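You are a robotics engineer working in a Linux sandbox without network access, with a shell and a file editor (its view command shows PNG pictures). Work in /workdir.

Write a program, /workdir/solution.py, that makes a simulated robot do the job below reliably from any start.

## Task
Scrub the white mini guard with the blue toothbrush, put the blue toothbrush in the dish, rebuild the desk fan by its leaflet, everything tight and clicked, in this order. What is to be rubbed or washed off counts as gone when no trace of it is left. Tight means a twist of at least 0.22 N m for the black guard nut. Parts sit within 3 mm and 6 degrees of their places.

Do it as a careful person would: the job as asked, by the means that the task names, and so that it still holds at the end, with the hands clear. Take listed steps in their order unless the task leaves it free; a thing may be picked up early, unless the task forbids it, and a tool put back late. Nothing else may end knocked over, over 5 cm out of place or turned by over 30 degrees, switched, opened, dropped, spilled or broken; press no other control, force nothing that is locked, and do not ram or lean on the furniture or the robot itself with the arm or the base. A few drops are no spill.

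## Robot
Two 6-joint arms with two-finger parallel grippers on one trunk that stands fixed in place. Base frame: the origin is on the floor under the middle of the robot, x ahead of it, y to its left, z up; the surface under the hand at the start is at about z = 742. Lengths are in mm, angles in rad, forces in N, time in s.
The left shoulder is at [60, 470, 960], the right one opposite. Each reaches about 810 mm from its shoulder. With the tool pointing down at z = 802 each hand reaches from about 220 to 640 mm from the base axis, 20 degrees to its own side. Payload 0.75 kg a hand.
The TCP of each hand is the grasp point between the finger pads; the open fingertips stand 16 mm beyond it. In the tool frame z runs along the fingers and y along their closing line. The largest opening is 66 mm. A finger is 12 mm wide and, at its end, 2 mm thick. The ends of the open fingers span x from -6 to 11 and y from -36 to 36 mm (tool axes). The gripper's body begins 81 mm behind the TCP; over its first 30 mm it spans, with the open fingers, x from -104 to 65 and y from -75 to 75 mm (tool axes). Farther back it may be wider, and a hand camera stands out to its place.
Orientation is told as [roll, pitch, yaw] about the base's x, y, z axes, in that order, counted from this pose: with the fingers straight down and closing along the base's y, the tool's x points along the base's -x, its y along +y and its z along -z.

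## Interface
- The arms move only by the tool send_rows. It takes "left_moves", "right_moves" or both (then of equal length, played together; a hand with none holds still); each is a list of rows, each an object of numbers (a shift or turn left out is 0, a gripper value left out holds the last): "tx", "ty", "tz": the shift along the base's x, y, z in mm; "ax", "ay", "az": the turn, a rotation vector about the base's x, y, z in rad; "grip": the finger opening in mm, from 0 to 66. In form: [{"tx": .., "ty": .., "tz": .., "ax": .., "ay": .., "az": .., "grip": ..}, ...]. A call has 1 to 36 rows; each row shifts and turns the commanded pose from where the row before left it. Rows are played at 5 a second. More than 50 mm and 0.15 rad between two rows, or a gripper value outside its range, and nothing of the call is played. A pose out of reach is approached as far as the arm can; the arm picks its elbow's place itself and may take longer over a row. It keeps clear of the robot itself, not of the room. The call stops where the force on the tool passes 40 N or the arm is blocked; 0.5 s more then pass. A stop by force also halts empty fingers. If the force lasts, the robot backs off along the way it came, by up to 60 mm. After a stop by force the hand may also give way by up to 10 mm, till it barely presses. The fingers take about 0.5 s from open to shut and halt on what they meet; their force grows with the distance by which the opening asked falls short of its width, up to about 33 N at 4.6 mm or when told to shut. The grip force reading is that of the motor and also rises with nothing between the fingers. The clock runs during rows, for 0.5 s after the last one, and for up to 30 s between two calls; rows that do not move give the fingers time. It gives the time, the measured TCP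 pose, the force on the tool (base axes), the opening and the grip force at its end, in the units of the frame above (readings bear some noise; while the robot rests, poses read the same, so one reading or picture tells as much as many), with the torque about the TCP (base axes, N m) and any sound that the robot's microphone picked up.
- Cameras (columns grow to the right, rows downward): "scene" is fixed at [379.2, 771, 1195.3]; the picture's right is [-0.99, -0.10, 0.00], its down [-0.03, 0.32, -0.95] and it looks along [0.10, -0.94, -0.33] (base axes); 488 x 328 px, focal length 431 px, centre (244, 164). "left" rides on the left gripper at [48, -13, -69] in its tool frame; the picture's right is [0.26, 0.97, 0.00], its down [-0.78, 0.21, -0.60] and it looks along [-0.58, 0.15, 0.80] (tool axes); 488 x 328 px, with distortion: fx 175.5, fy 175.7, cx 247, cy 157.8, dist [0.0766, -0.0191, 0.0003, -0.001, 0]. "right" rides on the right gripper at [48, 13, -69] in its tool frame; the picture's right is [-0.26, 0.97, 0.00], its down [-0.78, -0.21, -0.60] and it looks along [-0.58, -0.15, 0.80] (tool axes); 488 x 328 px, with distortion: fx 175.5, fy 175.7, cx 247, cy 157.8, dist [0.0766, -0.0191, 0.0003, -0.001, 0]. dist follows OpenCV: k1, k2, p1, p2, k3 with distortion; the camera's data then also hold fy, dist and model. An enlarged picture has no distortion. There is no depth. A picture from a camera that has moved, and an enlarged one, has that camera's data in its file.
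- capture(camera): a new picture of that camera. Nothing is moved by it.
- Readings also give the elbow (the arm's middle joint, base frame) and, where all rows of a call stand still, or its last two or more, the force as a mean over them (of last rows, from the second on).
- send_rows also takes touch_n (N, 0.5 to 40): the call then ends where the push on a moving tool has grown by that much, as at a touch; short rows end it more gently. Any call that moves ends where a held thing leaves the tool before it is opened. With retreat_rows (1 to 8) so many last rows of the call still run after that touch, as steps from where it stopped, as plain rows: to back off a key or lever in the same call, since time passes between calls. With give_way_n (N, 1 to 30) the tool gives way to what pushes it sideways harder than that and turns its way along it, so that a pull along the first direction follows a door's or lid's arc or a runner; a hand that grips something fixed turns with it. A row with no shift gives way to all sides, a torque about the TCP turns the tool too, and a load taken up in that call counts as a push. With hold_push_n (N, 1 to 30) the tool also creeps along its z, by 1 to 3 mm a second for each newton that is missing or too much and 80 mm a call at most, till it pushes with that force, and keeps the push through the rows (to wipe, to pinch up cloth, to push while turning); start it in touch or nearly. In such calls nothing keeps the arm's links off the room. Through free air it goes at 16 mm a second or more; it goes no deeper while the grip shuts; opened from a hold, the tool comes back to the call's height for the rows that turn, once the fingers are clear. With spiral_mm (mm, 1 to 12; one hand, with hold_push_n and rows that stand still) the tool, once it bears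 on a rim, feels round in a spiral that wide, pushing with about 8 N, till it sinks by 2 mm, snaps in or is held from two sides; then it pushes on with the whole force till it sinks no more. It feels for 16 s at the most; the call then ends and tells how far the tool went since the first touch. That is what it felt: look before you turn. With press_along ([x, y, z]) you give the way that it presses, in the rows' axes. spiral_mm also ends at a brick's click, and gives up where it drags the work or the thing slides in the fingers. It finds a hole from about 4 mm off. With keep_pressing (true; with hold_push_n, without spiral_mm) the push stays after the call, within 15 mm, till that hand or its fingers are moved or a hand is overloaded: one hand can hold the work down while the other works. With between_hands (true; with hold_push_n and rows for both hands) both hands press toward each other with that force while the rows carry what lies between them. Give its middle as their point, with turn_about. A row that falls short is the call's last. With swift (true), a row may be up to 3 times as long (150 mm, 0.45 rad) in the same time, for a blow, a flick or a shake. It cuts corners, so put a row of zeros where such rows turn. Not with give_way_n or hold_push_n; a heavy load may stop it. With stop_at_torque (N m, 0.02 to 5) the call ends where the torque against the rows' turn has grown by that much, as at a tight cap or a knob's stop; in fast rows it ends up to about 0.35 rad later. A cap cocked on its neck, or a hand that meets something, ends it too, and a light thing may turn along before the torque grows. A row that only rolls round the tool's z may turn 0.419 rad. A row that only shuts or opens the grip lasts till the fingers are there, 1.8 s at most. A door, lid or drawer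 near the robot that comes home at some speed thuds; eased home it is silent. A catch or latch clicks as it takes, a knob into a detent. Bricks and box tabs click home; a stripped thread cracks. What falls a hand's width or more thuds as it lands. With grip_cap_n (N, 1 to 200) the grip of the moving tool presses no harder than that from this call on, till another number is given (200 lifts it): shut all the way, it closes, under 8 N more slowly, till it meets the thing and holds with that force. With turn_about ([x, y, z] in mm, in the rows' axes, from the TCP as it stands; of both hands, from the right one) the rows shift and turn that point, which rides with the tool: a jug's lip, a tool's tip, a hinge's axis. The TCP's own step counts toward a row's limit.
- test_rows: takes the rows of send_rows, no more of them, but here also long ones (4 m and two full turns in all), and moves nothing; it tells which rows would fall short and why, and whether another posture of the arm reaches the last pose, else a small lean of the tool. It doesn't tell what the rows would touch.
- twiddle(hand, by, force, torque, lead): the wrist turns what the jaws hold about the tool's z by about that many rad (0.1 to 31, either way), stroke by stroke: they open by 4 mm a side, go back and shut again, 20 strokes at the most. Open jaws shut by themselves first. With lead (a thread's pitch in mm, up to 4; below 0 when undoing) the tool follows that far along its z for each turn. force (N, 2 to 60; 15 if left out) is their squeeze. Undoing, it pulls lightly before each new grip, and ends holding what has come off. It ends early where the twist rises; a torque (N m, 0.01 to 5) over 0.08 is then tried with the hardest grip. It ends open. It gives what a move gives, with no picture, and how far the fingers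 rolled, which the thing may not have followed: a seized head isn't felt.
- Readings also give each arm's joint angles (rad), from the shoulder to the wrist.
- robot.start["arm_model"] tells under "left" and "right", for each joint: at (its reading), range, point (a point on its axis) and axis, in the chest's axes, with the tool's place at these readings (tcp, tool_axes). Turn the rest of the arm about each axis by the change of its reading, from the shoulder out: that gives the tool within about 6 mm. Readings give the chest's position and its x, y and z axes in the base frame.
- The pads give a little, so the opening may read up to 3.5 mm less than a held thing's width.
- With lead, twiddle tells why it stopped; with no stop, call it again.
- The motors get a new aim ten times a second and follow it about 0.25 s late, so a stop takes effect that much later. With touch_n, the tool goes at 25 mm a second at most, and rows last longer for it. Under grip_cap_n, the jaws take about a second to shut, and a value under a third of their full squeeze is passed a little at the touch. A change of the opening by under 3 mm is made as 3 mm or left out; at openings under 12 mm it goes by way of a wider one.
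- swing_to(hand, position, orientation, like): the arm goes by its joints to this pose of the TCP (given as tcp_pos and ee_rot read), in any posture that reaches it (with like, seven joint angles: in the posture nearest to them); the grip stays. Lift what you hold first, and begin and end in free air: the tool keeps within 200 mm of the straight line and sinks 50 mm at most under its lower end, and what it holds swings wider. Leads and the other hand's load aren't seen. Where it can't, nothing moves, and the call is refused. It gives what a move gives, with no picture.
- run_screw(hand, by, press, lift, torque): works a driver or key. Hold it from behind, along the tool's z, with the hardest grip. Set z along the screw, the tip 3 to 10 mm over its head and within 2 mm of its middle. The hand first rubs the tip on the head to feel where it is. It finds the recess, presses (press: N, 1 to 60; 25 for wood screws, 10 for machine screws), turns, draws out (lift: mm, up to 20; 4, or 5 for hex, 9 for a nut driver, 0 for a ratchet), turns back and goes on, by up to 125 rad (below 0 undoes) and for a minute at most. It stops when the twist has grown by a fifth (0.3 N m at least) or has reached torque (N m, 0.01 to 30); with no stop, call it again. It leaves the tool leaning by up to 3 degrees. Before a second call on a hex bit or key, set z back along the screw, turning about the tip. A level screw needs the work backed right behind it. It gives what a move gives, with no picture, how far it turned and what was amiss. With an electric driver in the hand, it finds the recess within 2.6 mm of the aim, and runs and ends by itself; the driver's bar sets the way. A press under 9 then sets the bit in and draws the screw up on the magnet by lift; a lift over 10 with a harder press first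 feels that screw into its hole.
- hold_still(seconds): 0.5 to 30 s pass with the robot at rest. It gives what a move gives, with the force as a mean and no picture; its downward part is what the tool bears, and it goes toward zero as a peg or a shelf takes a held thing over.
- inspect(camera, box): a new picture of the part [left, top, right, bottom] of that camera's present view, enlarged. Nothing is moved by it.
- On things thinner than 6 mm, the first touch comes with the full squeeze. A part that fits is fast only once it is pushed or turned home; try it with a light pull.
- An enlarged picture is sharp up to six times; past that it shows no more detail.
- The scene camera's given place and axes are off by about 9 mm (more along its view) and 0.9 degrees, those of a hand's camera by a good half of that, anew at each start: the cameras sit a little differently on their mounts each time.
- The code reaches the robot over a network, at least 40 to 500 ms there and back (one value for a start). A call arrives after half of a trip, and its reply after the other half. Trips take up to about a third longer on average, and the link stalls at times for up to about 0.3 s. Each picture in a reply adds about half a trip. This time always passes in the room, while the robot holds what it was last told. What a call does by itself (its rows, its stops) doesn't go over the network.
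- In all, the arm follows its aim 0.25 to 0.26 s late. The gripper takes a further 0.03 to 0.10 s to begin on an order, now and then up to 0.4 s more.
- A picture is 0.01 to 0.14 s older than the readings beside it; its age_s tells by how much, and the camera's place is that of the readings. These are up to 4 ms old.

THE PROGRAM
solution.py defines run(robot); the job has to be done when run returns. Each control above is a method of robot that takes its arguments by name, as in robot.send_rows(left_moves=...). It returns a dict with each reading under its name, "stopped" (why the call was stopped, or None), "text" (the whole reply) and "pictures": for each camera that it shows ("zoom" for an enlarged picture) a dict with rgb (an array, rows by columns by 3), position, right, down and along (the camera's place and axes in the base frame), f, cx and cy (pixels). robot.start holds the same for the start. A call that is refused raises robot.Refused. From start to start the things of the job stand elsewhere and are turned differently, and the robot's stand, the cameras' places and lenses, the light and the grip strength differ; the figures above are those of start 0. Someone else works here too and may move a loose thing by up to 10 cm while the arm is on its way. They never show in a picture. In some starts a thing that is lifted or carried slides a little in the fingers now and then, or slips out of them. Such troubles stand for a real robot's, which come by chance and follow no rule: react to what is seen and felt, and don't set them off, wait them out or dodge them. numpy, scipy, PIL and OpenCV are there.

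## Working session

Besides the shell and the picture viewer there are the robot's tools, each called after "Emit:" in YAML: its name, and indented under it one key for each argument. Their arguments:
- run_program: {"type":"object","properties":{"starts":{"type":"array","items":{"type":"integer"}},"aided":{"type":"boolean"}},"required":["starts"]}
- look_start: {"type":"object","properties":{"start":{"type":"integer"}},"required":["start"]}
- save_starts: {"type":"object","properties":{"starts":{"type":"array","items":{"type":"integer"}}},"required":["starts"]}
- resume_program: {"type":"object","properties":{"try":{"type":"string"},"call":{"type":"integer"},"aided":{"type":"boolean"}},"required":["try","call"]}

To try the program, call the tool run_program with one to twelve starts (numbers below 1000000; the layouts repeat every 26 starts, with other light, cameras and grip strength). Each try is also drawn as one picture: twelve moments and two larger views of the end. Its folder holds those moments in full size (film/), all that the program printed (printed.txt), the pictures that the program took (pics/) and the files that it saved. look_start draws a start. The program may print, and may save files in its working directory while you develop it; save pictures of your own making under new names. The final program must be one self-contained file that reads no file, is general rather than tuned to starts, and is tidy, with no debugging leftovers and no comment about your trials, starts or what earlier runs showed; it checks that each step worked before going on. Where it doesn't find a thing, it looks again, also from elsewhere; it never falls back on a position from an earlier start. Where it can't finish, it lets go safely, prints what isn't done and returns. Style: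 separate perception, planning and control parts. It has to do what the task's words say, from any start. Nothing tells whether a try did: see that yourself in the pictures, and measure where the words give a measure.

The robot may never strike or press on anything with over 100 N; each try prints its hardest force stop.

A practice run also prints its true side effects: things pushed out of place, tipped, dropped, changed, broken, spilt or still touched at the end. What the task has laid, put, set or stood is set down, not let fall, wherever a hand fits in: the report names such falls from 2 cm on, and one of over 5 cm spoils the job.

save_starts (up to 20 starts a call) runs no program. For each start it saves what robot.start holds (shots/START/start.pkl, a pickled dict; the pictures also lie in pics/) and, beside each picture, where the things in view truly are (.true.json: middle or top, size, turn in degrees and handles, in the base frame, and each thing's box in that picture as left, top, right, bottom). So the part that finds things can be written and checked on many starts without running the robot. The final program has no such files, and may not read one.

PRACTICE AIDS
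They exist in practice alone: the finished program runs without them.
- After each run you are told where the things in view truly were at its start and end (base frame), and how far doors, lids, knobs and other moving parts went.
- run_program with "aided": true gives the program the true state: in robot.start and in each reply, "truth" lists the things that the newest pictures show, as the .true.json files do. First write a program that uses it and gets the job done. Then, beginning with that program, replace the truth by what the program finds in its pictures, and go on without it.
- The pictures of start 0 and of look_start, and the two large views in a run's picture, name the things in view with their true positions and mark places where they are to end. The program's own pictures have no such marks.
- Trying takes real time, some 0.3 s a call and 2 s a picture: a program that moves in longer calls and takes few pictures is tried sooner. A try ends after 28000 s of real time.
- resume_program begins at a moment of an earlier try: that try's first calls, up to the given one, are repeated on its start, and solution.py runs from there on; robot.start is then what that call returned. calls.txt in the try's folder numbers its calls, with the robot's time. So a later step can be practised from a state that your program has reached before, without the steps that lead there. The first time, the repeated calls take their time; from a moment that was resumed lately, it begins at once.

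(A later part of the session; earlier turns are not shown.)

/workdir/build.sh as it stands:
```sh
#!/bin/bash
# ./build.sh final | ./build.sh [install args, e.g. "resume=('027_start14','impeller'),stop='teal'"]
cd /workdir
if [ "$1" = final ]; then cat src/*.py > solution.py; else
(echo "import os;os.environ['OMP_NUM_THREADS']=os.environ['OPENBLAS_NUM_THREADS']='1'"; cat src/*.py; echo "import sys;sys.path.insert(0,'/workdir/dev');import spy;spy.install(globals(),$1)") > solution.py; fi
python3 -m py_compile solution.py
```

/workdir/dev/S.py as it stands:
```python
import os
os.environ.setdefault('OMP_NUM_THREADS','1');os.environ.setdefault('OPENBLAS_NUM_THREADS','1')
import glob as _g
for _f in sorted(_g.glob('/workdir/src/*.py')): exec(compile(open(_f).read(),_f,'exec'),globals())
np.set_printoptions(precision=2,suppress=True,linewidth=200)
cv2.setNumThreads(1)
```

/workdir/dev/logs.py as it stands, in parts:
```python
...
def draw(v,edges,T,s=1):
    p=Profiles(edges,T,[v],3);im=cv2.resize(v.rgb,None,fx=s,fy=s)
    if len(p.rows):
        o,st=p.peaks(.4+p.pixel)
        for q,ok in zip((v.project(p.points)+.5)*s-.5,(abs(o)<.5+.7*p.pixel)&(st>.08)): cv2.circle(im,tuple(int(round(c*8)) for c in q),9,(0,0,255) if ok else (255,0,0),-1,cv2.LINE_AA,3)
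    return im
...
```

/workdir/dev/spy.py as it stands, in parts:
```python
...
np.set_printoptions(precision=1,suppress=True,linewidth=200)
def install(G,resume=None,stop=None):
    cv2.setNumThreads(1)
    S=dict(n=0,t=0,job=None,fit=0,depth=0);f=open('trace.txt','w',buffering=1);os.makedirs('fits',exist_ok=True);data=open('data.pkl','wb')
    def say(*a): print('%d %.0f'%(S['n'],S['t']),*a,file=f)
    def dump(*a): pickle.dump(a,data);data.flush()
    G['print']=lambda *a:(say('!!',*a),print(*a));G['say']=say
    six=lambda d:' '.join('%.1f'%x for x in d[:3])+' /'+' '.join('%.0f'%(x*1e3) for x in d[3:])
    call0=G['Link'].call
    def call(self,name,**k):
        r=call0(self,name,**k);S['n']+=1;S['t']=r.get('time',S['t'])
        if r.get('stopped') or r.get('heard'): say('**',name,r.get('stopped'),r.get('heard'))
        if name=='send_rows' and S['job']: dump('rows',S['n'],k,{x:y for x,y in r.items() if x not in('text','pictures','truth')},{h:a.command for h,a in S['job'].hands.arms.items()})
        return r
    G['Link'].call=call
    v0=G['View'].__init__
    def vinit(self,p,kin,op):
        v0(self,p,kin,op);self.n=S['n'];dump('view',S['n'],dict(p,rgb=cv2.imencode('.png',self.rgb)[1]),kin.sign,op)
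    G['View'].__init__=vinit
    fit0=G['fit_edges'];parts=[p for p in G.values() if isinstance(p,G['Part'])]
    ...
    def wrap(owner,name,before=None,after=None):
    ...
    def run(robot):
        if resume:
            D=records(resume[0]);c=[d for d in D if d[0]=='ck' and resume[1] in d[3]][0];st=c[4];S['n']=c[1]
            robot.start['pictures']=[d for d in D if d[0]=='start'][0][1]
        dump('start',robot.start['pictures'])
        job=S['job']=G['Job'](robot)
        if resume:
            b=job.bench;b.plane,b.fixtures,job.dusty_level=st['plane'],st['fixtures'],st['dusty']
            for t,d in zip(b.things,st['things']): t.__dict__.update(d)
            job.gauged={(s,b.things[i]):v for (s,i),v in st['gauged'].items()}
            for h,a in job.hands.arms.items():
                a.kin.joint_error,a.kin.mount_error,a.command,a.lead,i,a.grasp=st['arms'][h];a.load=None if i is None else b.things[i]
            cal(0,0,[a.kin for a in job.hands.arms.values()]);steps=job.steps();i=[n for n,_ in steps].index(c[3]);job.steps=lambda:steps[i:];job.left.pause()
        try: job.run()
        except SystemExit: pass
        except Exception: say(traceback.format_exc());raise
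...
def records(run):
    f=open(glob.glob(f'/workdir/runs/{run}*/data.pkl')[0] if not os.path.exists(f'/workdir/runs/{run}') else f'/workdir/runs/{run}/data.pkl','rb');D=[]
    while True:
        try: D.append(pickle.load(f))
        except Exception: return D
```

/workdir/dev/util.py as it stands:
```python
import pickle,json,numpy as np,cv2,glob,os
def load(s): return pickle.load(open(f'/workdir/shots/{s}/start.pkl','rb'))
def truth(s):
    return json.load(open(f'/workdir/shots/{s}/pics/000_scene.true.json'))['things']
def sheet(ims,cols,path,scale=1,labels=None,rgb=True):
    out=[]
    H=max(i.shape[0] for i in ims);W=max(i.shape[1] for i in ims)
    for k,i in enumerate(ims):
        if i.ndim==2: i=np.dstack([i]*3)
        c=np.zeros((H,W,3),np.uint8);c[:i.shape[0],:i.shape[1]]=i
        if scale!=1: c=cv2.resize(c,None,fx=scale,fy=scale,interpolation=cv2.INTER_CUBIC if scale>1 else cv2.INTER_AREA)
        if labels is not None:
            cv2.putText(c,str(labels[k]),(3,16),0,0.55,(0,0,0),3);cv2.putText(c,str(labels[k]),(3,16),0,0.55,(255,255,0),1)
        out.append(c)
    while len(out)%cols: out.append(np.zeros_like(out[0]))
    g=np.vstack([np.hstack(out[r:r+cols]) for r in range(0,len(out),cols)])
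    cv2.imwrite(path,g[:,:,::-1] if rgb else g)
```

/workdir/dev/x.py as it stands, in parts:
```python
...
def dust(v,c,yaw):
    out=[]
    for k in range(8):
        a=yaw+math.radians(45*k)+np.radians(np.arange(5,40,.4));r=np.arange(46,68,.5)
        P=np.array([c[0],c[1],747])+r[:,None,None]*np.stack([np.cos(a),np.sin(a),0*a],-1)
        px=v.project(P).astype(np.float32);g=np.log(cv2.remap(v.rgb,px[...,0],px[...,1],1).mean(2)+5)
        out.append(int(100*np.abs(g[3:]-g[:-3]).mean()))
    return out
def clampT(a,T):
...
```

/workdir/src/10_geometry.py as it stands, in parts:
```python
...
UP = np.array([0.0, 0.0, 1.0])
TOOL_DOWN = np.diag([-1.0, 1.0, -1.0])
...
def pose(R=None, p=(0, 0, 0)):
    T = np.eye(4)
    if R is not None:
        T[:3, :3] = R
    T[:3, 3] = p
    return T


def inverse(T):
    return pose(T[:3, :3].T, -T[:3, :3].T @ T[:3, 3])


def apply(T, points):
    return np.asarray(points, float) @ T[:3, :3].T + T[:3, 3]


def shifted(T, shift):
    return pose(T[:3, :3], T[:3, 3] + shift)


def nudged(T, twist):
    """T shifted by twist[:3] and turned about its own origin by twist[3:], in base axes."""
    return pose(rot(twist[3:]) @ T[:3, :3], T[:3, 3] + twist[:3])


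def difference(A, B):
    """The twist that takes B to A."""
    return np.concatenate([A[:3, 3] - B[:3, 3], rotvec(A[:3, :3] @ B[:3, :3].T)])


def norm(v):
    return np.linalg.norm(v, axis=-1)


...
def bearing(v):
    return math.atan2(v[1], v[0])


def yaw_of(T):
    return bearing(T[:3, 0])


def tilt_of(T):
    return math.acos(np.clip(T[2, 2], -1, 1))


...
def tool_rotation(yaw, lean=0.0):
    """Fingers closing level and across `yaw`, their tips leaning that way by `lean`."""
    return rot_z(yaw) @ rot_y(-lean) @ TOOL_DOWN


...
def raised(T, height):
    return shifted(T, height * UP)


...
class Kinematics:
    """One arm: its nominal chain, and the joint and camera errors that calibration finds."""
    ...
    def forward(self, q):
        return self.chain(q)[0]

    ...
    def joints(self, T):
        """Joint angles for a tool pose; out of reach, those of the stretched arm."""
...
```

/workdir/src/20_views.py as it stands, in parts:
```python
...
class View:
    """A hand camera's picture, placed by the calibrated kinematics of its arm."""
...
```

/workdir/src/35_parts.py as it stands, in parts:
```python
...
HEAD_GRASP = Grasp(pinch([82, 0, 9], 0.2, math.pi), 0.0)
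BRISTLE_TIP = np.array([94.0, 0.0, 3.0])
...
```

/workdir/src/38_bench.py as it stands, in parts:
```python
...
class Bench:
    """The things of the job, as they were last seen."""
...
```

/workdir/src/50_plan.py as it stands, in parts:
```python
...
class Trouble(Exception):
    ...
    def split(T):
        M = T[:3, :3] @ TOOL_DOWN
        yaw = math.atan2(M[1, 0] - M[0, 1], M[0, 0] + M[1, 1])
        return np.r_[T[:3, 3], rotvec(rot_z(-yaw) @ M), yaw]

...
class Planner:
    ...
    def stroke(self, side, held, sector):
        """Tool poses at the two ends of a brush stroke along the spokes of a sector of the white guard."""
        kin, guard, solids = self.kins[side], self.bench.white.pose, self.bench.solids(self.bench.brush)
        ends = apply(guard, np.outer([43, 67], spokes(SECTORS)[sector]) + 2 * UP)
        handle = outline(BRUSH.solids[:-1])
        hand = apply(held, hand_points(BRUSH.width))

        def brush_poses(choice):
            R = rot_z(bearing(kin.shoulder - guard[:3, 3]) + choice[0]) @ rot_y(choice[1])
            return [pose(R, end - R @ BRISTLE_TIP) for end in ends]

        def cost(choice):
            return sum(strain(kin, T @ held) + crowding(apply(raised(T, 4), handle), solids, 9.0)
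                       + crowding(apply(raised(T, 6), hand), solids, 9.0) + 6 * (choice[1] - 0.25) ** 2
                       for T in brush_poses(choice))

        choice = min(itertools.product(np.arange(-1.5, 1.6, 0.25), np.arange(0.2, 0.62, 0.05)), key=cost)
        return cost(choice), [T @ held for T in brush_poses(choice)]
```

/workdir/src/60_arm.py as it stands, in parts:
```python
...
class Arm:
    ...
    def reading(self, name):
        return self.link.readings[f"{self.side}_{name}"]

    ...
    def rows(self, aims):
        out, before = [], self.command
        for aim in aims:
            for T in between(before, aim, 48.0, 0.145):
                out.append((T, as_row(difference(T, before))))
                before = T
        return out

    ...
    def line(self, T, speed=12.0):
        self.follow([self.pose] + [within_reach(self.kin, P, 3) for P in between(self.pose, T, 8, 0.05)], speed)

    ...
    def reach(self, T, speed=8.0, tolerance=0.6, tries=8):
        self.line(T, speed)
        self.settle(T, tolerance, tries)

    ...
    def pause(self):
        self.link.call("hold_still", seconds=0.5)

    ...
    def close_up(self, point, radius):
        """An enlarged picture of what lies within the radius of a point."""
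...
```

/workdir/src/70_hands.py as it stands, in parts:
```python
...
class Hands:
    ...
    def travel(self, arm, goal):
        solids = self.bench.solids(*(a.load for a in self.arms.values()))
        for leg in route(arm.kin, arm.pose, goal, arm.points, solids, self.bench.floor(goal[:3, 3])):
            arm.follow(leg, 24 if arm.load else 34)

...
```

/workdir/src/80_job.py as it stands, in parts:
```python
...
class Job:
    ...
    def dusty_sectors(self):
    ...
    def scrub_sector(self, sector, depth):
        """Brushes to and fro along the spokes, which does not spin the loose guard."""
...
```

```bash
cd /workdir && cat > dev/rec.py <<'EOF'
"""load a dev run: R=Run('027_start14'); R.views {n:View}; R.fits; R.rows; R.show(ns)"""
from S import *
from util import *
from logs import draw,top,side,ortho,groups,tri
import spy,sys
PARTS={p.name:p for p in list(globals().values()) if isinstance(p,Part)}
class Run:
    def __init__(s,run):
        s.D=D=spy.records(run);s.K=K={1:Kinematics('right'),-1:Kinematics('left')}
        for d in D:
            if d[0]=='cal':
                for g,a,b in d[1]: K[g].joint_error,K[g].mount_error=a,b
        s.raw={d[1]:d for d in D if d[0]=='view'};s.fits=[d for d in D if d[0]=='fit'];s.rows={d[1]:d for d in D if d[0]=='rows'};s.cks=[d for d in D if d[0]=='ck']
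    def view(s,n):
        d=s.raw[n];v=View(dict(d[2],rgb=cv2.imdecode(d[2]['rgb'],1)),s.K[d[3]],d[4]);v.n=n;return v
    def views(s,a=0,b=1e9): return [s.view(n) for n in s.raw if a<=n<=b]
    def tool(s,n,h):
        r=s.rows[n][3];k=s.K[1 if h=='right' else -1]
        return k.forward(k.joints(pose(Rotation.from_euler('xyz',r[h+'_ee_rot']).as_matrix()@TOOL_DOWN,r[h+'_tcp_pos']))+k.joint_error)
    def cmd(s,n,h):
        k=s.K[1 if h=='right' else -1];T=s.rows[n][4][h]
        for r in s.rows[n][2].get(h+'_moves',[]): T=nudged(T,np.array([r.get(x,0) for x in('tx','ty','tz','ax','ay','az')],float))
        return k.forward(k.joints(T)+k.joint_error)
    def bench(s,word):
        st=[d for d in s.cks if word in d[3]][0][4];b=Bench();b.plane,b.fixtures=st['plane'],st['fixtures']
        for t,d in zip(b.things,st['things']): t.__dict__.update(d)
        return b
    def show(s,ns,cols=4,w=360,path='/workdir/v/a.png'):
        ims=[];L=[]
        for n in ns:
            F=[f for f in s.fits if f[1]==n and len(f[4])<6]
            f=max(F,key=lambda f:f[8]) if F else None
            for m in (f[4] if f else [n]):
                v=s.view(m);k=w/max(v.rgb.shape[1],v.rgb.shape[0]*1.25)
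                ims.append(draw(v,PARTS[f[2]].edges,f[7],k) if f and f[2] in PARTS else cv2.resize(v.rgb,None,fx=k,fy=k,interpolation=cv2.INTER_AREA));L.append(f'{m}'+(' %.2f'%f[8] if f else ''))
        sheet(ims,min(cols,len(ims)),path,labels=L)
if __name__=='__main__':
    Run(sys.argv[1]).show([int(a) for a in sys.argv[2:]],w=int(os.environ.get('W',360)),cols=int(os.environ.get('C',4)))
EOF
cd dev && cat > an20.py <<'EOF'
from rec import *
for run,spans in (('027_start14',[(266,283),(318,336)]),('027_start1',[(116,133),(212,229)])):
    R=Run(run)
    for a,b in spans:
        G=[f for f in R.fits if f[1]<a and f[2].startswith('white')][-1][7]
        print(run,a,'guard yaw',yaw_of(G))
        for n in range(a,b):
            if n in R.rows:
                B=R.tool(n,'left')@inverse(HEAD_GRASP.tool);C=R.cmd(n,'left')@inverse(HEAD_GRASP.tool)
                p=apply(inverse(G)@B,BRISTLE_TIP);c=apply(inverse(G)@C,BRISTLE_TIP)
                print(n,'r %.1f a %.0f z %.1f | cmd r %.1f z %.1f | brush yaw rel %.0f tilt %.2f'%(norm(p[:2]),np.degrees(bearing(p)),p[2],norm(c[:2]),c[2],np.degrees(wrap(yaw_of(inverse(G)@B)-bearing(p))),tilt_of(B)),R.rows[n][3]['left_ft_force'])
print([ (round([t for t in truth(s) if 'white mini' in t['name']][0]['turn'])) for s in range(26)] if isinstance(truth(0),list) else truth(0))
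EOF
python3 an20.py 2>&1 | cut -c1-150; grep take_stock ../runs/027_start14/trace.txt | cut -c1-70
```

```text
027_start14 266 guard yaw 1.3200159144757424
266 r 54.7 a 23 z 11.2 | cmd r 53.3 z 12.9 | brush yaw rel 1 tilt 0.20 [0.0, -0.7, 0.5]
267 r 56.6 a 24 z 6.2 | cmd r 51.8 z 11.1 | brush yaw rel -0 tilt 0.19 [-2.1, 1.7, 1.7]
268 r 54.9 a 23 z 7.4 | cmd r 47.4 z 25.2 | brush yaw rel 1 tilt 0.20 [-0.2, -0.2, -1.6]
269 r 53.2 a 22 z 2.4 | cmd r 49.2 z 3.8 | brush yaw rel 1 tilt 0.21 [-3.6, 2.8, 5.4]
270 r 44.8 a 18 z 2.7 | cmd r 37.5 z 3.7 | brush yaw rel 6 tilt 0.21 [-2.7, 5.2, 7.6]
271 r 63.4 a 22 z 2.1 | cmd r 62.1 z 10.2 | brush yaw rel 1 tilt 0.21 [1.8, -3.2, 1.3]
272 r 43.4 a 20 z 2.8 | cmd r 36.2 z 3.8 | brush yaw rel 3 tilt 0.21 [-1.8, 5.9, 8.0]
273 r 64.6 a 23 z 2.0 | cmd r 64.1 z 10.0 | brush yaw rel -0 tilt 0.21 [2.4, -3.0, 1.7]
274 r 42.5 a 21 z 2.5 | cmd r 35.8 z 3.8 | brush yaw rel 3 tilt 0.21 [-2.3, 6.2, 8.9]
275 r 64.8 a 22 z 1.8 | cmd r 65.5 z 10.0 | brush yaw rel 1 tilt 0.21 [0.7, -3.2, 0.6]
276 r 42.6 a 20 z 2.5 | cmd r 35.9 z 3.8 | brush yaw rel 4 tilt 0.21 [-3.2, 5.6, 9.6]
277 r 68.2 a 23 z 1.8 | cmd r 66.6 z 9.9 | brush yaw rel -0 tilt 0.21 [2.3, -2.4, 1.2]
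278 r 43.4 a 23 z 2.7 | cmd r 36.1 z 3.7 | brush yaw rel 0 tilt 0.21 [-2.4, 4.8, 6.5]
279 r 65.3 a 23 z 1.7 | cmd r 65.8 z 10.0 | brush yaw rel 0 tilt 0.21 [0.7, -3.3, 0.0]
280 r 43.7 a 21 z 2.5 | cmd r 35.8 z 3.8 | brush yaw rel 2 tilt 0.21 [-2.4, 4.4, 7.0]
281 r 68.0 a 22 z 1.8 | cmd r 66.6 z 9.9 | brush yaw rel 1 tilt 0.21 [2.9, -3.0, 0.5]
282 r 42.7 a 23 z 2.6 | cmd r 35.2 z 3.8 | brush yaw rel 0 tilt 0.21 [-1.5, 5.2, 6.4]
027_start14 318 guard yaw 1.2992176010730432
318 r 55.1 a 113 z 32.6 | cmd r 54.4 z 32.8 | brush yaw rel -32 tilt 0.20 [0.8, -0.8, 0.9]
319 r 55.2 a 112 z 11.0 | cmd r 54.3 z 14.2 | brush yaw rel -30 tilt 0.20 [-0.2, 0.5, 1.5]
320 r 56.0 a 111 z 6.9 | cmd r 53.8 z 11.8 | brush yaw rel -29 tilt 0.19 [-1.0, 3.0, 1.4]
321 r 55.1 a 115 z 9.2 | cmd r 51.5 z 27.2 | brush yaw rel -34 tilt 0.21 [-0.5, -1.7, -1.6]
322 r 54.6 a 117 z 3.4 | cmd r 52.3 z 4.3 | brush yaw rel -35 tilt 0.21 [-0.9, 1.3, 7.9]
323 r 50.7 a 119 z 3.6 | cmd r 40.4 z 4.1 | brush yaw rel -38 tilt 0.21 [-6.0, 4.6, 9.1]
324 r 55.1 a 116 z 3.2 | cmd r 66.6 z 1.1 | brush yaw rel -34 tilt 0.22 [5.5, -2.1, 7.5]
325 r 46.5 a 116 z 3.7 | cmd r 35.7 z 4.3 | brush yaw rel -35 tilt 0.21 [-4.5, 4.1, 7.5]
326 r 66.6 a 113 z 3.1 | cmd r 72.3 z 11.5 | brush yaw rel -31 tilt 0.21 [3.2, -2.7, 1.4]
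327 r 44.2 a 116 z 3.7 | cmd r 33.3 z 4.3 | brush yaw rel -35 tilt 0.21 [-4.2, 3.8, 8.0]
328 r 69.9 a 113 z 2.8 | cmd r 72.4 z 11.5 | brush yaw rel -31 tilt 0.21 [3.5, -2.8, 0.6]
329 r 42.8 a 114 z 3.9 | cmd r 32.5 z 4.2 | brush yaw rel -33 tilt 0.21 [-4.3, 2.9, 8.0]
330 r 60.1 a 112 z 3.5 | cmd r 71.3 z 5.3 | brush yaw rel -30 tilt 0.22 [4.9, -1.5, 5.2]
331 r 40.1 a 110 z 2.9 | cmd r 32.5 z 4.2 | brush yaw rel -29 tilt 0.21 [-4.4, 3.5, 7.9]
332 r 69.1 a 112 z 2.8 | cmd r 74.8 z 10.1 | brush yaw rel -30 tilt 0.21 [2.6, -0.9, -1.0]
333 r 43.7 a 112 z 3.0 | cmd r 34.3 z 4.2 | brush yaw rel -31 tilt 0.21 [-4.1, 3.6, 8.0]
334 r 59.8 a 111 z 2.6 | cmd r 74.6 z 1.1 | brush yaw rel -28 tilt 0.21 [4.6, -1.6, 8.4]
335 r 43.4 a 113 z 2.7 | cmd r 33.9 z 4.2 | brush yaw rel -32 tilt 0.21 [-4.1, 3.9, 7.3]
027_start1 116 guard yaw 0.036369732795024055
116 r 55.4 a 22 z 44.0 | cmd r 58.4 z 50.8 | brush yaw rel 43 tilt 0.20 [-2.9, 1.1, 1.2]
117 r 55.5 a 22 z 30.2 | cmd r 57.0 z 32.8 | brush yaw rel 43 tilt 0.20 [0.9, -1.5, 0.7]
118 r 55.0 a 23 z 9.5 | cmd r 57.4 z 13.8 | brush yaw rel 42 tilt 0.20 [-0.4, 0.3, 0.7]
119 r 56.2 a 22 z 5.2 | cmd r 57.8 z 2.1 | brush yaw rel 43 tilt 0.21 [-5.0, 5.1, 15.7]
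120 r 55.7 a 23 z 5.4 | cmd r 47.1 z 11.1 | brush yaw rel 44 tilt 0.21 [5.4, 1.6, 6.0]
121 r 63.5 a 18 z 4.9 | cmd r 71.9 z 4.6 | brush yaw rel 47 tilt 0.21 [-6.7, 2.5, 9.3]
122 r 48.2 a 21 z 5.0 | cmd r 40.3 z 13.0 | brush yaw rel 45 tilt 0.20 [4.4, 0.3, 4.5]
123 r 62.2 a 18 z 4.9 | cmd r 74.1 z 4.6 | brush yaw rel 47 tilt 0.21 [-7.2, 1.3, 10.8]
124 r 45.7 a 21 z 5.2 | cmd r 37.3 z 12.9 | brush yaw rel 45 tilt 0.20 [4.3, -0.4, 3.5]
125 r 64.4 a 19 z 5.3 | cmd r 77.2 z 4.6 | brush yaw rel 46 tilt 0.21 [-6.6, 0.8, 10.5]
126 r 44.0 a 22 z 4.6 | cmd r 35.8 z 12.8 | brush yaw rel 44 tilt 0.20 [4.7, 0.5, 5.5]
127 r 65.7 a 21 z 5.5 | cmd r 79.0 z 4.6 | brush yaw rel 44 tilt 0.21 [-6.2, 0.8, 10.6]
128 r 43.3 a 24 z 4.3 | cmd r 35.4 z 12.7 | brush yaw rel 42 tilt 0.20 [6.3, -0.7, 2.8]
129 r 67.1 a 22 z 4.4 | cmd r 80.0 z 4.6 | brush yaw rel 42 tilt 0.21 [-6.5, 0.8, 7.7]
130 r 42.7 a 23 z 4.0 | cmd r 35.5 z 12.8 | brush yaw rel 43 tilt 0.20 [5.0, 0.1, 3.5]
131 r 66.7 a 23 z 4.1 | cmd r 80.0 z 4.6 | brush yaw rel 42 tilt 0.20 [-6.3, 0.3, 8.0]
132 r 43.5 a 23 z 3.8 | cmd r 35.9 z 12.8 | brush yaw rel 44 tilt 0.20 [4.8, 0.0, 4.1]
027_start1 212 guard yaw 3.0260897295026234
212 r 53.7 a 23 z 29.8 | cmd r 54.7 z 31.7 | brush yaw rel -24 tilt 0.20 [0.2, -0.4, 1.0]
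213 r 53.6 a 23 z 10.7 | cmd r 54.6 z 12.7 | brush yaw rel -25 tilt 0.20 [0.0, -0.5, 0.5]
214 r 54.9 a 23 z 8.1 | cmd r 56.5 z 9.1 | brush yaw rel -25 tilt 0.20 [1.6, 0.0, 1.3]
215 r 54.6 a 24 z 4.3 | cmd r 53.7 z 0.8 | brush yaw rel -26 tilt 0.21 [-5.7, 4.8, 15.5]
216 r 46.2 a 31 z 4.2 | cmd r 39.9 z 3.7 | brush yaw rel -34 tilt 0.21 [-6.6, 2.4, 10.7]
217 r 58.2 a 25 z 4.1 | cmd r 65.1 z 10.2 | brush yaw rel -26 tilt 0.22 [3.4, -1.2, 2.4]
218 r 46.7 a 28 z 4.1 | cmd r 37.7 z 3.6 | brush yaw rel -31 tilt 0.21 [-4.9, 1.8, 9.4]
219 r 62.5 a 23 z 3.9 | cmd r 69.9 z 9.8 | brush yaw rel -25 tilt 0.22 [4.4, -1.5, 3.3]
220 r 44.1 a 24 z 3.5 | cmd r 35.4 z 3.6 | brush yaw rel -27 tilt 0.22 [-3.9, 1.3, 9.9]
221 r 65.6 a 23 z 3.9 | cmd r 72.6 z 9.7 | brush yaw rel -24 tilt 0.21 [3.5, -1.2, 3.0]
222 r 42.9 a 23 z 3.2 | cmd r 34.6 z 3.6 | brush yaw rel -26 tilt 0.21 [-5.3, 1.6, 8.0]
223 r 66.7 a 22 z 2.6 | cmd r 73.3 z 9.7 | brush yaw rel -23 tilt 0.21 [2.9, -0.2, 2.8]
224 r 42.2 a 24 z 2.7 | cmd r 34.6 z 3.6 | brush yaw rel -26 tilt 0.21 [-5.0, 2.2, 8.4]
225 r 67.3 a 23 z 2.5 | cmd r 73.4 z 9.7 | brush yaw rel -24 tilt 0.21 [4.1, -1.4, 2.9]
226 r 42.3 a 23 z 2.8 | cmd r 35.0 z 3.6 | brush yaw rel -25 tilt 0.21 [-3.5, 2.0, 8.9]
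227 r 66.7 a 23 z 2.6 | cmd r 73.1 z 9.7 | brush yaw rel -24 tilt 0.21 [4.1, -1.1, 2.6]
228 r 43.8 a 24 z 2.7 | cmd r 35.4 z 3.6 | brush yaw rel -26 tilt 0.21 [-5.4, 1.5, 8.6]
Traceback (most recent call last):
  File "/workdir/dev/an20.py", line 12, in <module>
    print([ (round([t for t in truth(s) if 'white mini' in t['name']][0]['turn'])) for s in range(26)] if isinstance(truth(0),list) else truth(0))
                   ~~~~~~~~~~~~~~~~~~~~~~~~~~~~~~~~~~~~~~~~~~~~~~~~~~~~~^^^^^^^^
KeyError: 'turn'
72 63   fit motor take_stock 0.77 at [ 447.7 -194.1  744. ] d 0.2 0.9 
72 63   fit white take_stock 0.96 at [373.8  60.2 745. ] d 1.3 0.2 3.0
72 63   fit teal take_stock 0.69 at [ 678.3 -207.9  745. ] d -1.7 -0.4
72 63   fit yellow take_stock 0.95 at [623.3  31.3 745.2] d -1.7 1.3 3
72 63   fit yellow take_stock 0.21 at [600.   25.  744.4] d -7.5 -0.0 
72 63   fit yellow take_stock 0.59 at [627.   36.8 740.5] d -3.0 -10.7
72 63   fit yellow take_stock 0.52 at [628.3  25.8 739.9] d -11.7 5.8 
72 63   fit blue take_stock 0.81 at [ 477.4 -305.3  745.1] d -5.1 -0.3
72 63   fit blue take_stock 0.81 at [ 475.7 -305.4  745.3] d 13.2 2.1 
72 63   fit blue take_stock 0.81 at [ 477.7 -305.3  745. ] d -24.8 -0.
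72 63   fit blue take_stock 0.58 at [ 411.1 -306.6  744.8] d 11.1 3.4 
72 63   fit dish take_stock 0.71 at [ 328.1 -220.3  744.1] d -1.9 2.2 
72 63   fit black take_stock 0.94 at [643.8 174.1 745.7] d -1.2 -0.9 3
72 63   fit black take_stock 0.30 at [649.8  -0.9 747.9] d 2.3 -0.9 5.
72 63   fit orange take_stock 0.77 at [ 407.2 -118.7  746.8] d -0.3 -1
72 63   fit orange take_stock 0.73 at [ 531.8 -152.5  746.9] d -0.7 10
72 63   fit orange take_stock 0.73 at [ 531.8 -152.5  746.9] d -0.7 10
144 150   fit orange take_stock 0.74 at [ 531.9 -152.1  746.6] d -0.6 
144 150   fit orange take_stock 0.42 at [616.   35.3 749.4] d -1.5 -4.
216 235   fit orange take_stock 0.74 at [ 532.1 -152.   746.4] d -0.4 
216 235   fit orange take_stock 0.44 at [615.9  35.6 749.7] d -1.6 -4.
```

View /workdir/start0/pics/000_scene.png

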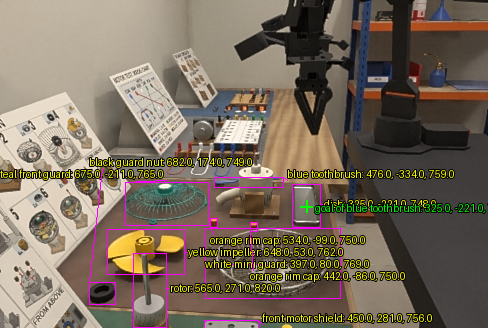

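```bash
cd /workdir && cd dev && python3 -c "
from util import *
print(truth(0)[0])
for s in range(26):
    t=[t for t in truth(s) if 'white mini' in t['name']][0]
    print(s,{k:v for k,v in t.items() if k not in ('name','box','size','handles')})
" | cut -c1-160
```

```text
{'name': 'blue toothbrush', 'centre': [476.0, -334.0, 759.0], 'size': [190.0, 12.0, 27.0], 'yaw': -175.0, 'tilt': 180, 'foot_top_z': [745.0, 772.0], 'box': [214
0 {'centre': [397.0, 80.0, 769.0], 'yaw': -89.0, 'tilt': 0, 'foot_top_z': [742.0, 796.0]}
1 {'centre': [409.0, 166.0, 769.0], 'yaw': -88.0, 'tilt': 0, 'foot_top_z': [742.0, 796.0]}
2 {'centre': [441.0, 175.0, 769.0], 'yaw': -84.0, 'tilt': 0, 'foot_top_z': [742.0, 796.0]}
3 {'centre': [416.0, 224.0, 769.0], 'yaw': -7.0, 'tilt': 0, 'foot_top_z': [742.0, 796.0]}
4 {'centre': [430.0, 225.0, 769.0], 'yaw': -91.0, 'tilt': 0, 'foot_top_z': [742.0, 796.0]}
5 {'centre': [431.0, 85.0, 769.0], 'yaw': -101.0, 'tilt': 0, 'foot_top_z': [742.0, 796.0]}
6 {'centre': [397.0, 171.0, 769.0], 'yaw': -89.0, 'tilt': 0, 'foot_top_z': [742.0, 796.0]}
7 {'centre': [458.0, 44.0, 769.0], 'yaw': -91.0, 'tilt': 0, 'foot_top_z': [742.0, 796.0]}
8 {'centre': [371.0, 115.0, 769.0], 'yaw': 9.0, 'tilt': 0, 'foot_top_z': [742.0, 796.0]}
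9 {'centre': [446.0, 147.0, 769.0], 'yaw': -90.0, 'tilt': 0, 'foot_top_z': [742.0, 796.0]}
10 {'centre': [422.0, 47.0, 769.0], 'yaw': -87.0, 'tilt': 0, 'foot_top_z': [742.0, 796.0]}
11 {'centre': [377.0, 119.0, 769.0], 'yaw': -90.0, 'tilt': 0, 'foot_top_z': [742.0, 796.0]}
12 {'centre': [404.0, 180.0, 769.0], 'yaw': -12.0, 'tilt': 0, 'foot_top_z': [742.0, 796.0]}
13 {'centre': [385.0, 119.0, 769.0], 'yaw': 84.0, 'tilt': 0, 'foot_top_z': [742.0, 796.0]}
14 {'centre': [372.0, 59.0, 769.0], 'yaw': -15.0, 'tilt': 0, 'foot_top_z': [742.0, 796.0]}
15 {'centre': [383.0, 91.0, 769.0], 'yaw': -93.0, 'tilt': 0, 'foot_top_z': [742.0, 796.0]}
16 {'centre': [392.0, 105.0, 769.0], 'yaw': -92.0, 'tilt': 0, 'foot_top_z': [742.0, 796.0]}
17 {'centre': [403.0, 223.0, 769.0], 'yaw': 101.0, 'tilt': 0, 'foot_top_z': [742.0, 796.0]}
18 {'centre': [405.0, 95.0, 769.0], 'yaw': 92.0, 'tilt': 0, 'foot_top_z': [742.0, 796.0]}
19 {'centre': [416.0, 162.0, 769.0], 'yaw': -84.0, 'tilt': 0, 'foot_top_z': [742.0, 796.0]}
20 {'centre': [397.0, 97.0, 769.0], 'yaw': -89.0, 'tilt': 0, 'foot_top_z': [742.0, 796.0]}
21 {'centre': [410.0, 176.0, 769.0], 'yaw': -81.0, 'tilt': 0, 'foot_top_z': [742.0, 796.0]}
22 {'centre': [384.0, 85.0, 769.0], 'yaw': -81.0, 'tilt': 0, 'foot_top_z': [742.0, 796.0]}
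23 {'centre': [387.0, 156.0, 769.0], 'yaw': -87.0, 'tilt': 0, 'foot_top_z': [742.0, 796.0]}
24 {'centre': [397.0, 166.0, 769.0], 'yaw': 80.0, 'tilt': 0, 'foot_top_z': [742.0, 796.0]}
25 {'centre': [409.0, 155.0, 769.0], 'yaw': -95.0, 'tilt': 0, 'foot_top_z': [742.0, 796.0]}
```

```bash
cd /workdir/dev && W=400 C=3 python3 rec.py 027_start14 262 315 316 342 534 535
```

```text
(no output)
```

View /workdir/v/a.png

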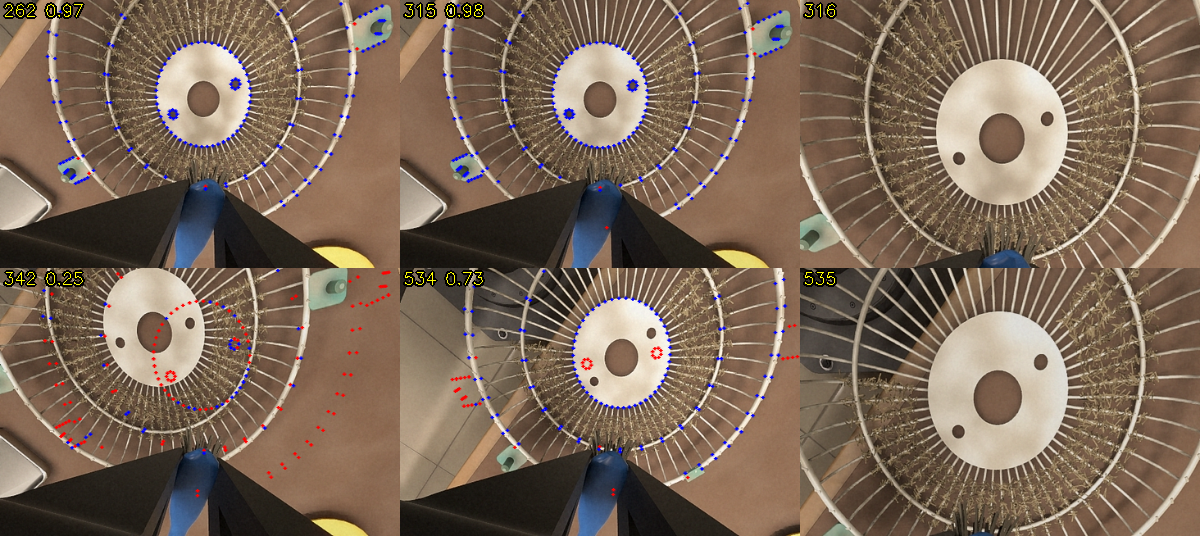

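```bash
cd /workdir && python3 - <<'EOF'
import re
s=open('dev/spy.py').read()
s=s.replace("def install(G,resume=None,stop=None):","def install(G,resume=None,stop=None,exp=None):")
# state snapshot at every call -> resume anywhere
s=s.replace("""        return r
    G['Link'].call=call""","""        return r
    def state(job):
        b=job.bench;ix=lambda t:None if t is None else b.things.index(t)
        return dict(things=[{k:v for k,v in t.__dict__.items() if k!='part'} for t in b.things],plane=b.plane,fixtures=b.fixtures,dusty=job.dusty_level,
             gauged={(s,ix(t)):v for (s,t),v in job.gauged.items()},arms={h:(a.kin.joint_error,a.kin.mount_error,a.command,a.lead,ix(a.load),a.grasp) for h,a in job.hands.arms.items()})
    G['Link'].call=call""")
s=re.sub(r"say\('=====',name,'cpu %.0f'%time.process_time\(\)\);b=.*?\n        if stop","say('=====',name,'cpu %.0f'%time.process_time());dump('ck',S['n'],S['t'],name,state(job))\n        if stop",s,flags=re.S)
s=s.replace("        try: job.run()\n","        try:\n            if exp: exec(compile(open('/workdir/dev/'+exp).read(),exp,'exec'),dict(G,job=job,S=S,D=D if resume else None,six=six))\n            else: job.run()\n")
open('dev/spy.py','w').write(s)
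EOF
cat > dev/e1.py <<'EOF'
# state of 027_start1 at call 115
H=job.hands;b=job.bench;arm=job.left;S['n']=116
for h,a in H.arms.items():
    d=[d for d in D if d[0]=='rows' and d[1]<=115 and h+'_moves' in d[2]][-1];T=d[4][h]
    for r in d[2][h+'_moves']: T=nudged(T,np.array([r.get(x,0) for x in('tx','ty','tz','ax','ay','az')],float))
    a.command=T
b.white.pose=[d for d in D if d[0]=='fit' and d[1]==114][0][7];arm.load,arm.grasp=b.brush,HEAD_GRASP.tool
def tr(tag):
    r=job.link.call('capture',camera='scene');t={x['name'].split()[0]:x for x in r['truth']}
    g,br=t.get('white'),t.get('blue');p=apply(inverse(b.white.pose)@arm.pose@inverse(arm.grasp),BRISTLE_TIP)
    say(tag,'r %.0f z %.1f'%(norm(p[:2]),p[2]),arm.reading('ft_force'),'guard',g and (g['centre'],g['yaw'],g['tilt'],g['foot_top_z'][0]),'brush',br and (br['tilt'],br['foot_top_z']))
_,ends=job.planner.stroke('left',arm.grasp,0);depth=6
middle=nudged(ends[0],difference(ends[1],ends[0])/2)
H.travel(arm,raised(middle,25));arm.reach(raised(middle,6),8,2,2);tr('above')
R=job.right;H.travel(R,pose(tool_rotation(1.1,1.25),[400,-40,850]));R.pause()
look=lambda:R.close_up(b.white.pose[:3,3]+20*UP,115)
look();arm.line(raised(middle,-depth),5);tr('down');look()
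for end in (0,1)*3:
    arm.line(shifted(ends[end],0.2*difference(ends[end],ends[1-end])[:3]-depth*UP),14);tr('end%d'%end);look()
EOF
./build.sh "resume=('027_start1','scrub'),exp='e1.py'"
```

```text
(no output)
```

Emit:
resume_program:
  try: "027_start1"
  call: 115
  aided: true

```text
start 1: the program ran to its end; ended at 167 s after 30 calls; force stops 0; side effects: sf brush is still touched; picture: runs/028_start1/film.png
truly, at the start (base frame, mm): blue toothbrush middle [470.0, -243.0, 759.0], turned -178.0 degrees; white mini guard middle [409.0, 166.0, 769.0], turned -88.0 degrees; dish top [325.0, -121.0, 746.0], turned -90.0 degrees; teal front guard middle [675.0, -111.0, 765.0], turned -180.0 degrees; black guard nut middle [619.0, 303.0, 749.0], turned -3.0 degrees; yellow impeller middle [641.0, 184.0, 762.0], turned 90.0 degrees; orange rim cap middle [536.0, -181.0, 750.0], turned 6.0 degrees; orange rim cap middle [381.0, 24.0, 750.0], turned 11.0 degrees; dish middle [325.0, -121.0, 748.0], turned -90.0 degrees; brass thumb nut middle [315.0, 350.0, 749.0], turned 90.0 degrees; yellow shaft cap middle [368.0, 351.0, 753.0], turned 90.0 degrees; brush rest middle [441.0, -244.0, 752.0], turned -88.0 degrees; brass thumb nut middle [315.0, 402.0, 749.0], turned 90.0 degrees; front motor shield middle [450.0, 381.0, 756.0], turned -90.0 degrees; white thermal fuse middle [368.0, 406.0, 754.0], turned -90.0 degrees; rotor middle [565.0, 371.0, 820.0], turned 90.0 degrees
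truly, at the end (base frame, mm): blue toothbrush middle [437.0, 103.0, 775.0], turned -113.0 degrees; white mini guard middle [417.0, 170.0, 772.0], turned -94.0 degrees; dish top [325.0, -121.0, 746.0], turned -90.0 degrees; teal front guard middle [675.0, -111.0, 765.0], turned -180.0 degrees; black guard nut middle [619.0, 303.0, 749.0], turned -3.0 degrees; yellow impeller middle [641.0, 184.0, 762.0], turned 90.0 degrees; orange rim cap middle [536.0, -181.0, 750.0], turned 6.0 degrees; orange rim cap middle [381.0, 24.0, 750.0], turned 11.0 degrees; dish middle [325.0, -121.0, 748.0], turned -90.0 degrees; yellow shaft cap middle [368.0, 351.0, 753.0], turned 90.0 degrees; front motor shield middle [450.0, 381.0, 756.0], turned -90.0 degrees; drilled block middle [565.0, 371.0, 764.0], turned 90.0 degrees; rotor middle [565.0, 371.0, 820.0], turned 90.0 degrees; brass thumb nut middle [315.0, 350.0, 749.0], turned 90.0 degrees; brush rest middle [441.0, -244.0, 752.0], turned -88.0 degrees; white thermal fuse middle [368.0, 406.0, 754.0], turned -90.0 degrees
```

```bash
cd /workdir && cut -c1-150 runs/028_start1/trace.txt; cd dev; python3 -c "
from rec import *
R=Run('028_start1');ns=list(R.raw);R.show([ns[0],ns[1],ns[2],ns[3]],2,600)"
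```

```text
74 0 cal 0.00 [-21.5   0.8  -1.9  54.1 -34.7  -6.6   2.6  -1.9   0.4] [-14.4   2.6  -3.   41.9 -37.6   6.   -0.6   0.3   2.1]
120 147 above r 55 z 9.5 [-0.4, 1.3, 0.3] guard ([368.0, 406.0, 754.0], -90.0, 0, 742.0) brush (173, [750.0, 801.0])
126 158 down r 56 z 5.4 [-3.8, 4.4, 12.1] guard ([368.0, 406.0, 754.0], -90.0, 0, 742.0) brush (172, [746.0, 799.0])
129 159 end0 r 51 z 5.4 [5.1, 0.0, 4.2] guard ([368.0, 406.0, 754.0], -90.0, 0, 742.0) brush (172, [746.0, 799.0])
132 161 end1 r 66 z 5.0 [-5.9, 2.8, 10.9] guard ([368.0, 406.0, 754.0], -90.0, 0, 742.0) brush (171, [745.0, 802.0])
135 162 end0 r 50 z 5.3 [5.2, -1.4, 4.2] guard ([368.0, 406.0, 754.0], -90.0, 0, 742.0) brush (171, [745.0, 802.0])
138 164 end1 r 66 z 4.7 [-7.2, 2.1, 10.9] guard ([368.0, 406.0, 754.0], -90.0, 0, 742.0) brush (170, [744.0, 804.0])
141 166 end0 r 51 z 5.2 [6.0, 0.4, 4.9] guard ([368.0, 406.0, 754.0], -90.0, 0, 742.0) brush (171, [745.0, 803.0])
144 167 end1 r 66 z 4.9 [-5.8, 0.3, 8.9] guard ([368.0, 406.0, 754.0], -90.0, 0, 742.0) brush (170, [744.0, 805.0])
```

View /workdir/v/a.png

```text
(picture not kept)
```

```bash
cd /workdir && python3 - <<'EOF'
s=open('dev/e1.py').read()
s=s[:s.index("_,ends=job.planner")].replace("x['name'].split()[0]:x","x['name'][:7]:x").replace("t.get('white'),t.get('blue')","t.get('white m'),t.get('blue to')")
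s+='''
for k in range(8):
    c,ends=job.planner.stroke('left',arm.grasp,k);B=ends[0]@inverse(arm.grasp)
    say('sector',k,'cost %.0f tilt %.2f rel %.0f'%(c,tilt_of(B),np.degrees(wrap(yaw_of(B)-bearing(difference(ends[1],ends[0]))))))
    job.scrub_sector(k,6);tr('after');job.dusty_sectors()
'''
open('dev/e1.py','w').write(s)
s=open('src/50_plan.py').read()
s=s.replace("6 * (choice[1] - 0.25) ** 2","6 * (choice[1] - 0.45) ** 2").replace("np.arange(0.2, 0.62, 0.05)","np.arange(0.45, 0.72, 0.05)")
open('src/50_plan.py','w').write(s)
EOF
./build.sh "resume=('027_start1','scrub'),exp='e1.py'"
```

```text
(no output)
```

Emit:
resume_program:
  try: "027_start1"
  call: 115
  aided: true

```text
start 1: the program crashed; ended at 178 s after 27 calls; force stops 0; side effects: sf brush is still touched; picture: runs/029_start1/film.png
truly, at the start (base frame, mm): blue toothbrush middle [470.0, -243.0, 759.0], turned -178.0 degrees; white mini guard middle [409.0, 166.0, 769.0], turned -88.0 degrees; dish top [325.0, -121.0, 746.0], turned -90.0 degrees; teal front guard middle [675.0, -111.0, 765.0], turned -180.0 degrees; black guard nut middle [619.0, 303.0, 749.0], turned -3.0 degrees; yellow impeller middle [641.0, 184.0, 762.0], turned 90.0 degrees; orange rim cap middle [536.0, -181.0, 750.0], turned 6.0 degrees; orange rim cap middle [381.0, 24.0, 750.0], turned 11.0 degrees; dish middle [325.0, -121.0, 748.0], turned -90.0 degrees; brass thumb nut middle [315.0, 350.0, 749.0], turned 90.0 degrees; yellow shaft cap middle [368.0, 351.0, 753.0], turned 90.0 degrees; brush rest middle [441.0, -244.0, 752.0], turned -88.0 degrees; brass thumb nut middle [315.0, 402.0, 749.0], turned 90.0 degrees; front motor shield middle [450.0, 381.0, 756.0], turned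 -90.0 degrees; white thermal fuse middle [368.0, 406.0, 754.0], turned -90.0 degrees; rotor middle [565.0, 371.0, 820.0], turned 90.0 degrees
truly, at the end (base frame, mm): blue toothbrush middle [477.0, 114.0, 886.0], turned -41.0 degrees; white mini guard middle [463.0, 189.0, 769.0], turned -103.0 degrees; dish top [325.0, -121.0, 746.0], turned -90.0 degrees; teal front guard middle [675.0, -111.0, 765.0], turned -180.0 degrees; black guard nut middle [619.0, 303.0, 749.0], turned -3.0 degrees; yellow impeller middle [641.0, 184.0, 762.0], turned 90.0 degrees; orange rim cap middle [536.0, -181.0, 750.0], turned 6.0 degrees; orange rim cap middle [381.0, 24.0, 750.0], turned 11.0 degrees; front motor shield middle [450.0, 381.0, 756.0], turned -90.0 degrees; rotor middle [565.0, 371.0, 820.0], turned 90.0 degrees; drilled block middle [565.0, 371.0, 764.0], turned 90.0 degrees; brown plug middle [475.0, -479.0, 770.0], turned 90.0 degrees; brown plug middle [511.0, -479.0, 770.0], turned 90.0 degrees; brown lead middle [493.0, -386.0, 751.0]; dish middle [325.0, -121.0, 748.0], turned -90.0 degrees; blue plug middle [547.0, -479.0, 770.0], turned 90.0 degrees
Traceback (most recent call last):
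  File "/workdir/dev/spy.py", line 68, in run
    if exp: exec(compile(open('/workdir/dev/'+exp).read(),exp,'exec'),dict(G,job=job,S=S,D=D if resume else None,six=six))
            ~~~~^^^^^^^^^^^^^^^^^^^^^^^^^^^^^^^^^^^^^^^^^^^^^^^^^^^^^^^^^^^^^^^^^^^^^^^^^^^^^^^^^^^^^^^^^^^^^^^^^^^^^^^^^^
  File "e1.py", line 16, in <module>
    job.scrub_sector(k,6);tr('after');job.dusty_sectors()
                                      ~~~~~~~~~~~~~~~~~^^
  File "solution.py", line 1723, in dusty_sectors
    self.hands.match(guard, [self.hands.glance(arm, guard)], leeway(5, 0.5, 0.02, 0.08), 16)
    ~~~~~~~~~~~~~~~~^^^^^^^^^^^^^^^^^^^^^^^^^^^^^^^^^^^^^^^^^^^^^^^^^^^^^^^^^^^^^^^^^^^^^^^^
  File "solution.py", line 1461, in match
    raise Lost(thing)
<run_path>.Lost: the white mini guard is not where it was
```

```bash
cd /workdir && cut -c1-150 runs/029_start1/trace.txt | head -50
```

```text
74 0 cal 0.00 [-21.5   0.8  -1.9  54.1 -34.7  -6.6   2.6  -1.9   0.4] [-14.4   2.6  -3.   41.9 -37.6   6.   -0.6   0.3   2.1]
116 140 sector 0 cost 9 tilt 0.45 rel 43
135 169   relax scrub_sector [475.5 191.4 767.9] [-10.6, 2.3, 9.5] 0.03
138 171 after r 67 z 20.9 [2.6, -1.9, -2.6] guard ([463.0, 189.0, 769.0], -103.0, 0, 742.0) brush (161, [761.0, 847.0])
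142 178   fit white dusty_sectors 0.22 at [405.7 174.4 741.8] d -11.8 9.9 -0.1 /-2 4 -17
142 178 Traceback (most recent call last):
  File "/workdir/dev/spy.py", line 68, in run
    if exp: exec(compile(open('/workdir/dev/'+exp).read(),exp,'exec'),dict(G,job=job,S=S,D=D if resume else None,six=six))
            ~~~~^^^^^^^^^^^^^^^^^^^^^^^^^^^^^^^^^^^^^^^^^^^^^^^^^^^^^^^^^^^^^^^^^^^^^^^^^^^^^^^^^^^^^^^^^^^^^^^^^^^^^^^^^^
  File "e1.py", line 16, in <module>
    job.scrub_sector(k,6);tr('after');job.dusty_sectors()
                                      ~~~~~~~~~~~~~~~~~^^
  File "solution.py", line 1723, in dusty_sectors
    self.hands.match(guard, [self.hands.glance(arm, guard)], leeway(5, 0.5, 0.02, 0.08), 16)
    ~~~~~~~~~~~~~~~~^^^^^^^^^^^^^^^^^^^^^^^^^^^^^^^^^^^^^^^^^^^^^^^^^^^^^^^^^^^^^^^^^^^^^^^^
  File "solution.py", line 1461, in match
    raise Lost(thing)
<run_path>.Lost: the white mini guard is not where it was
```

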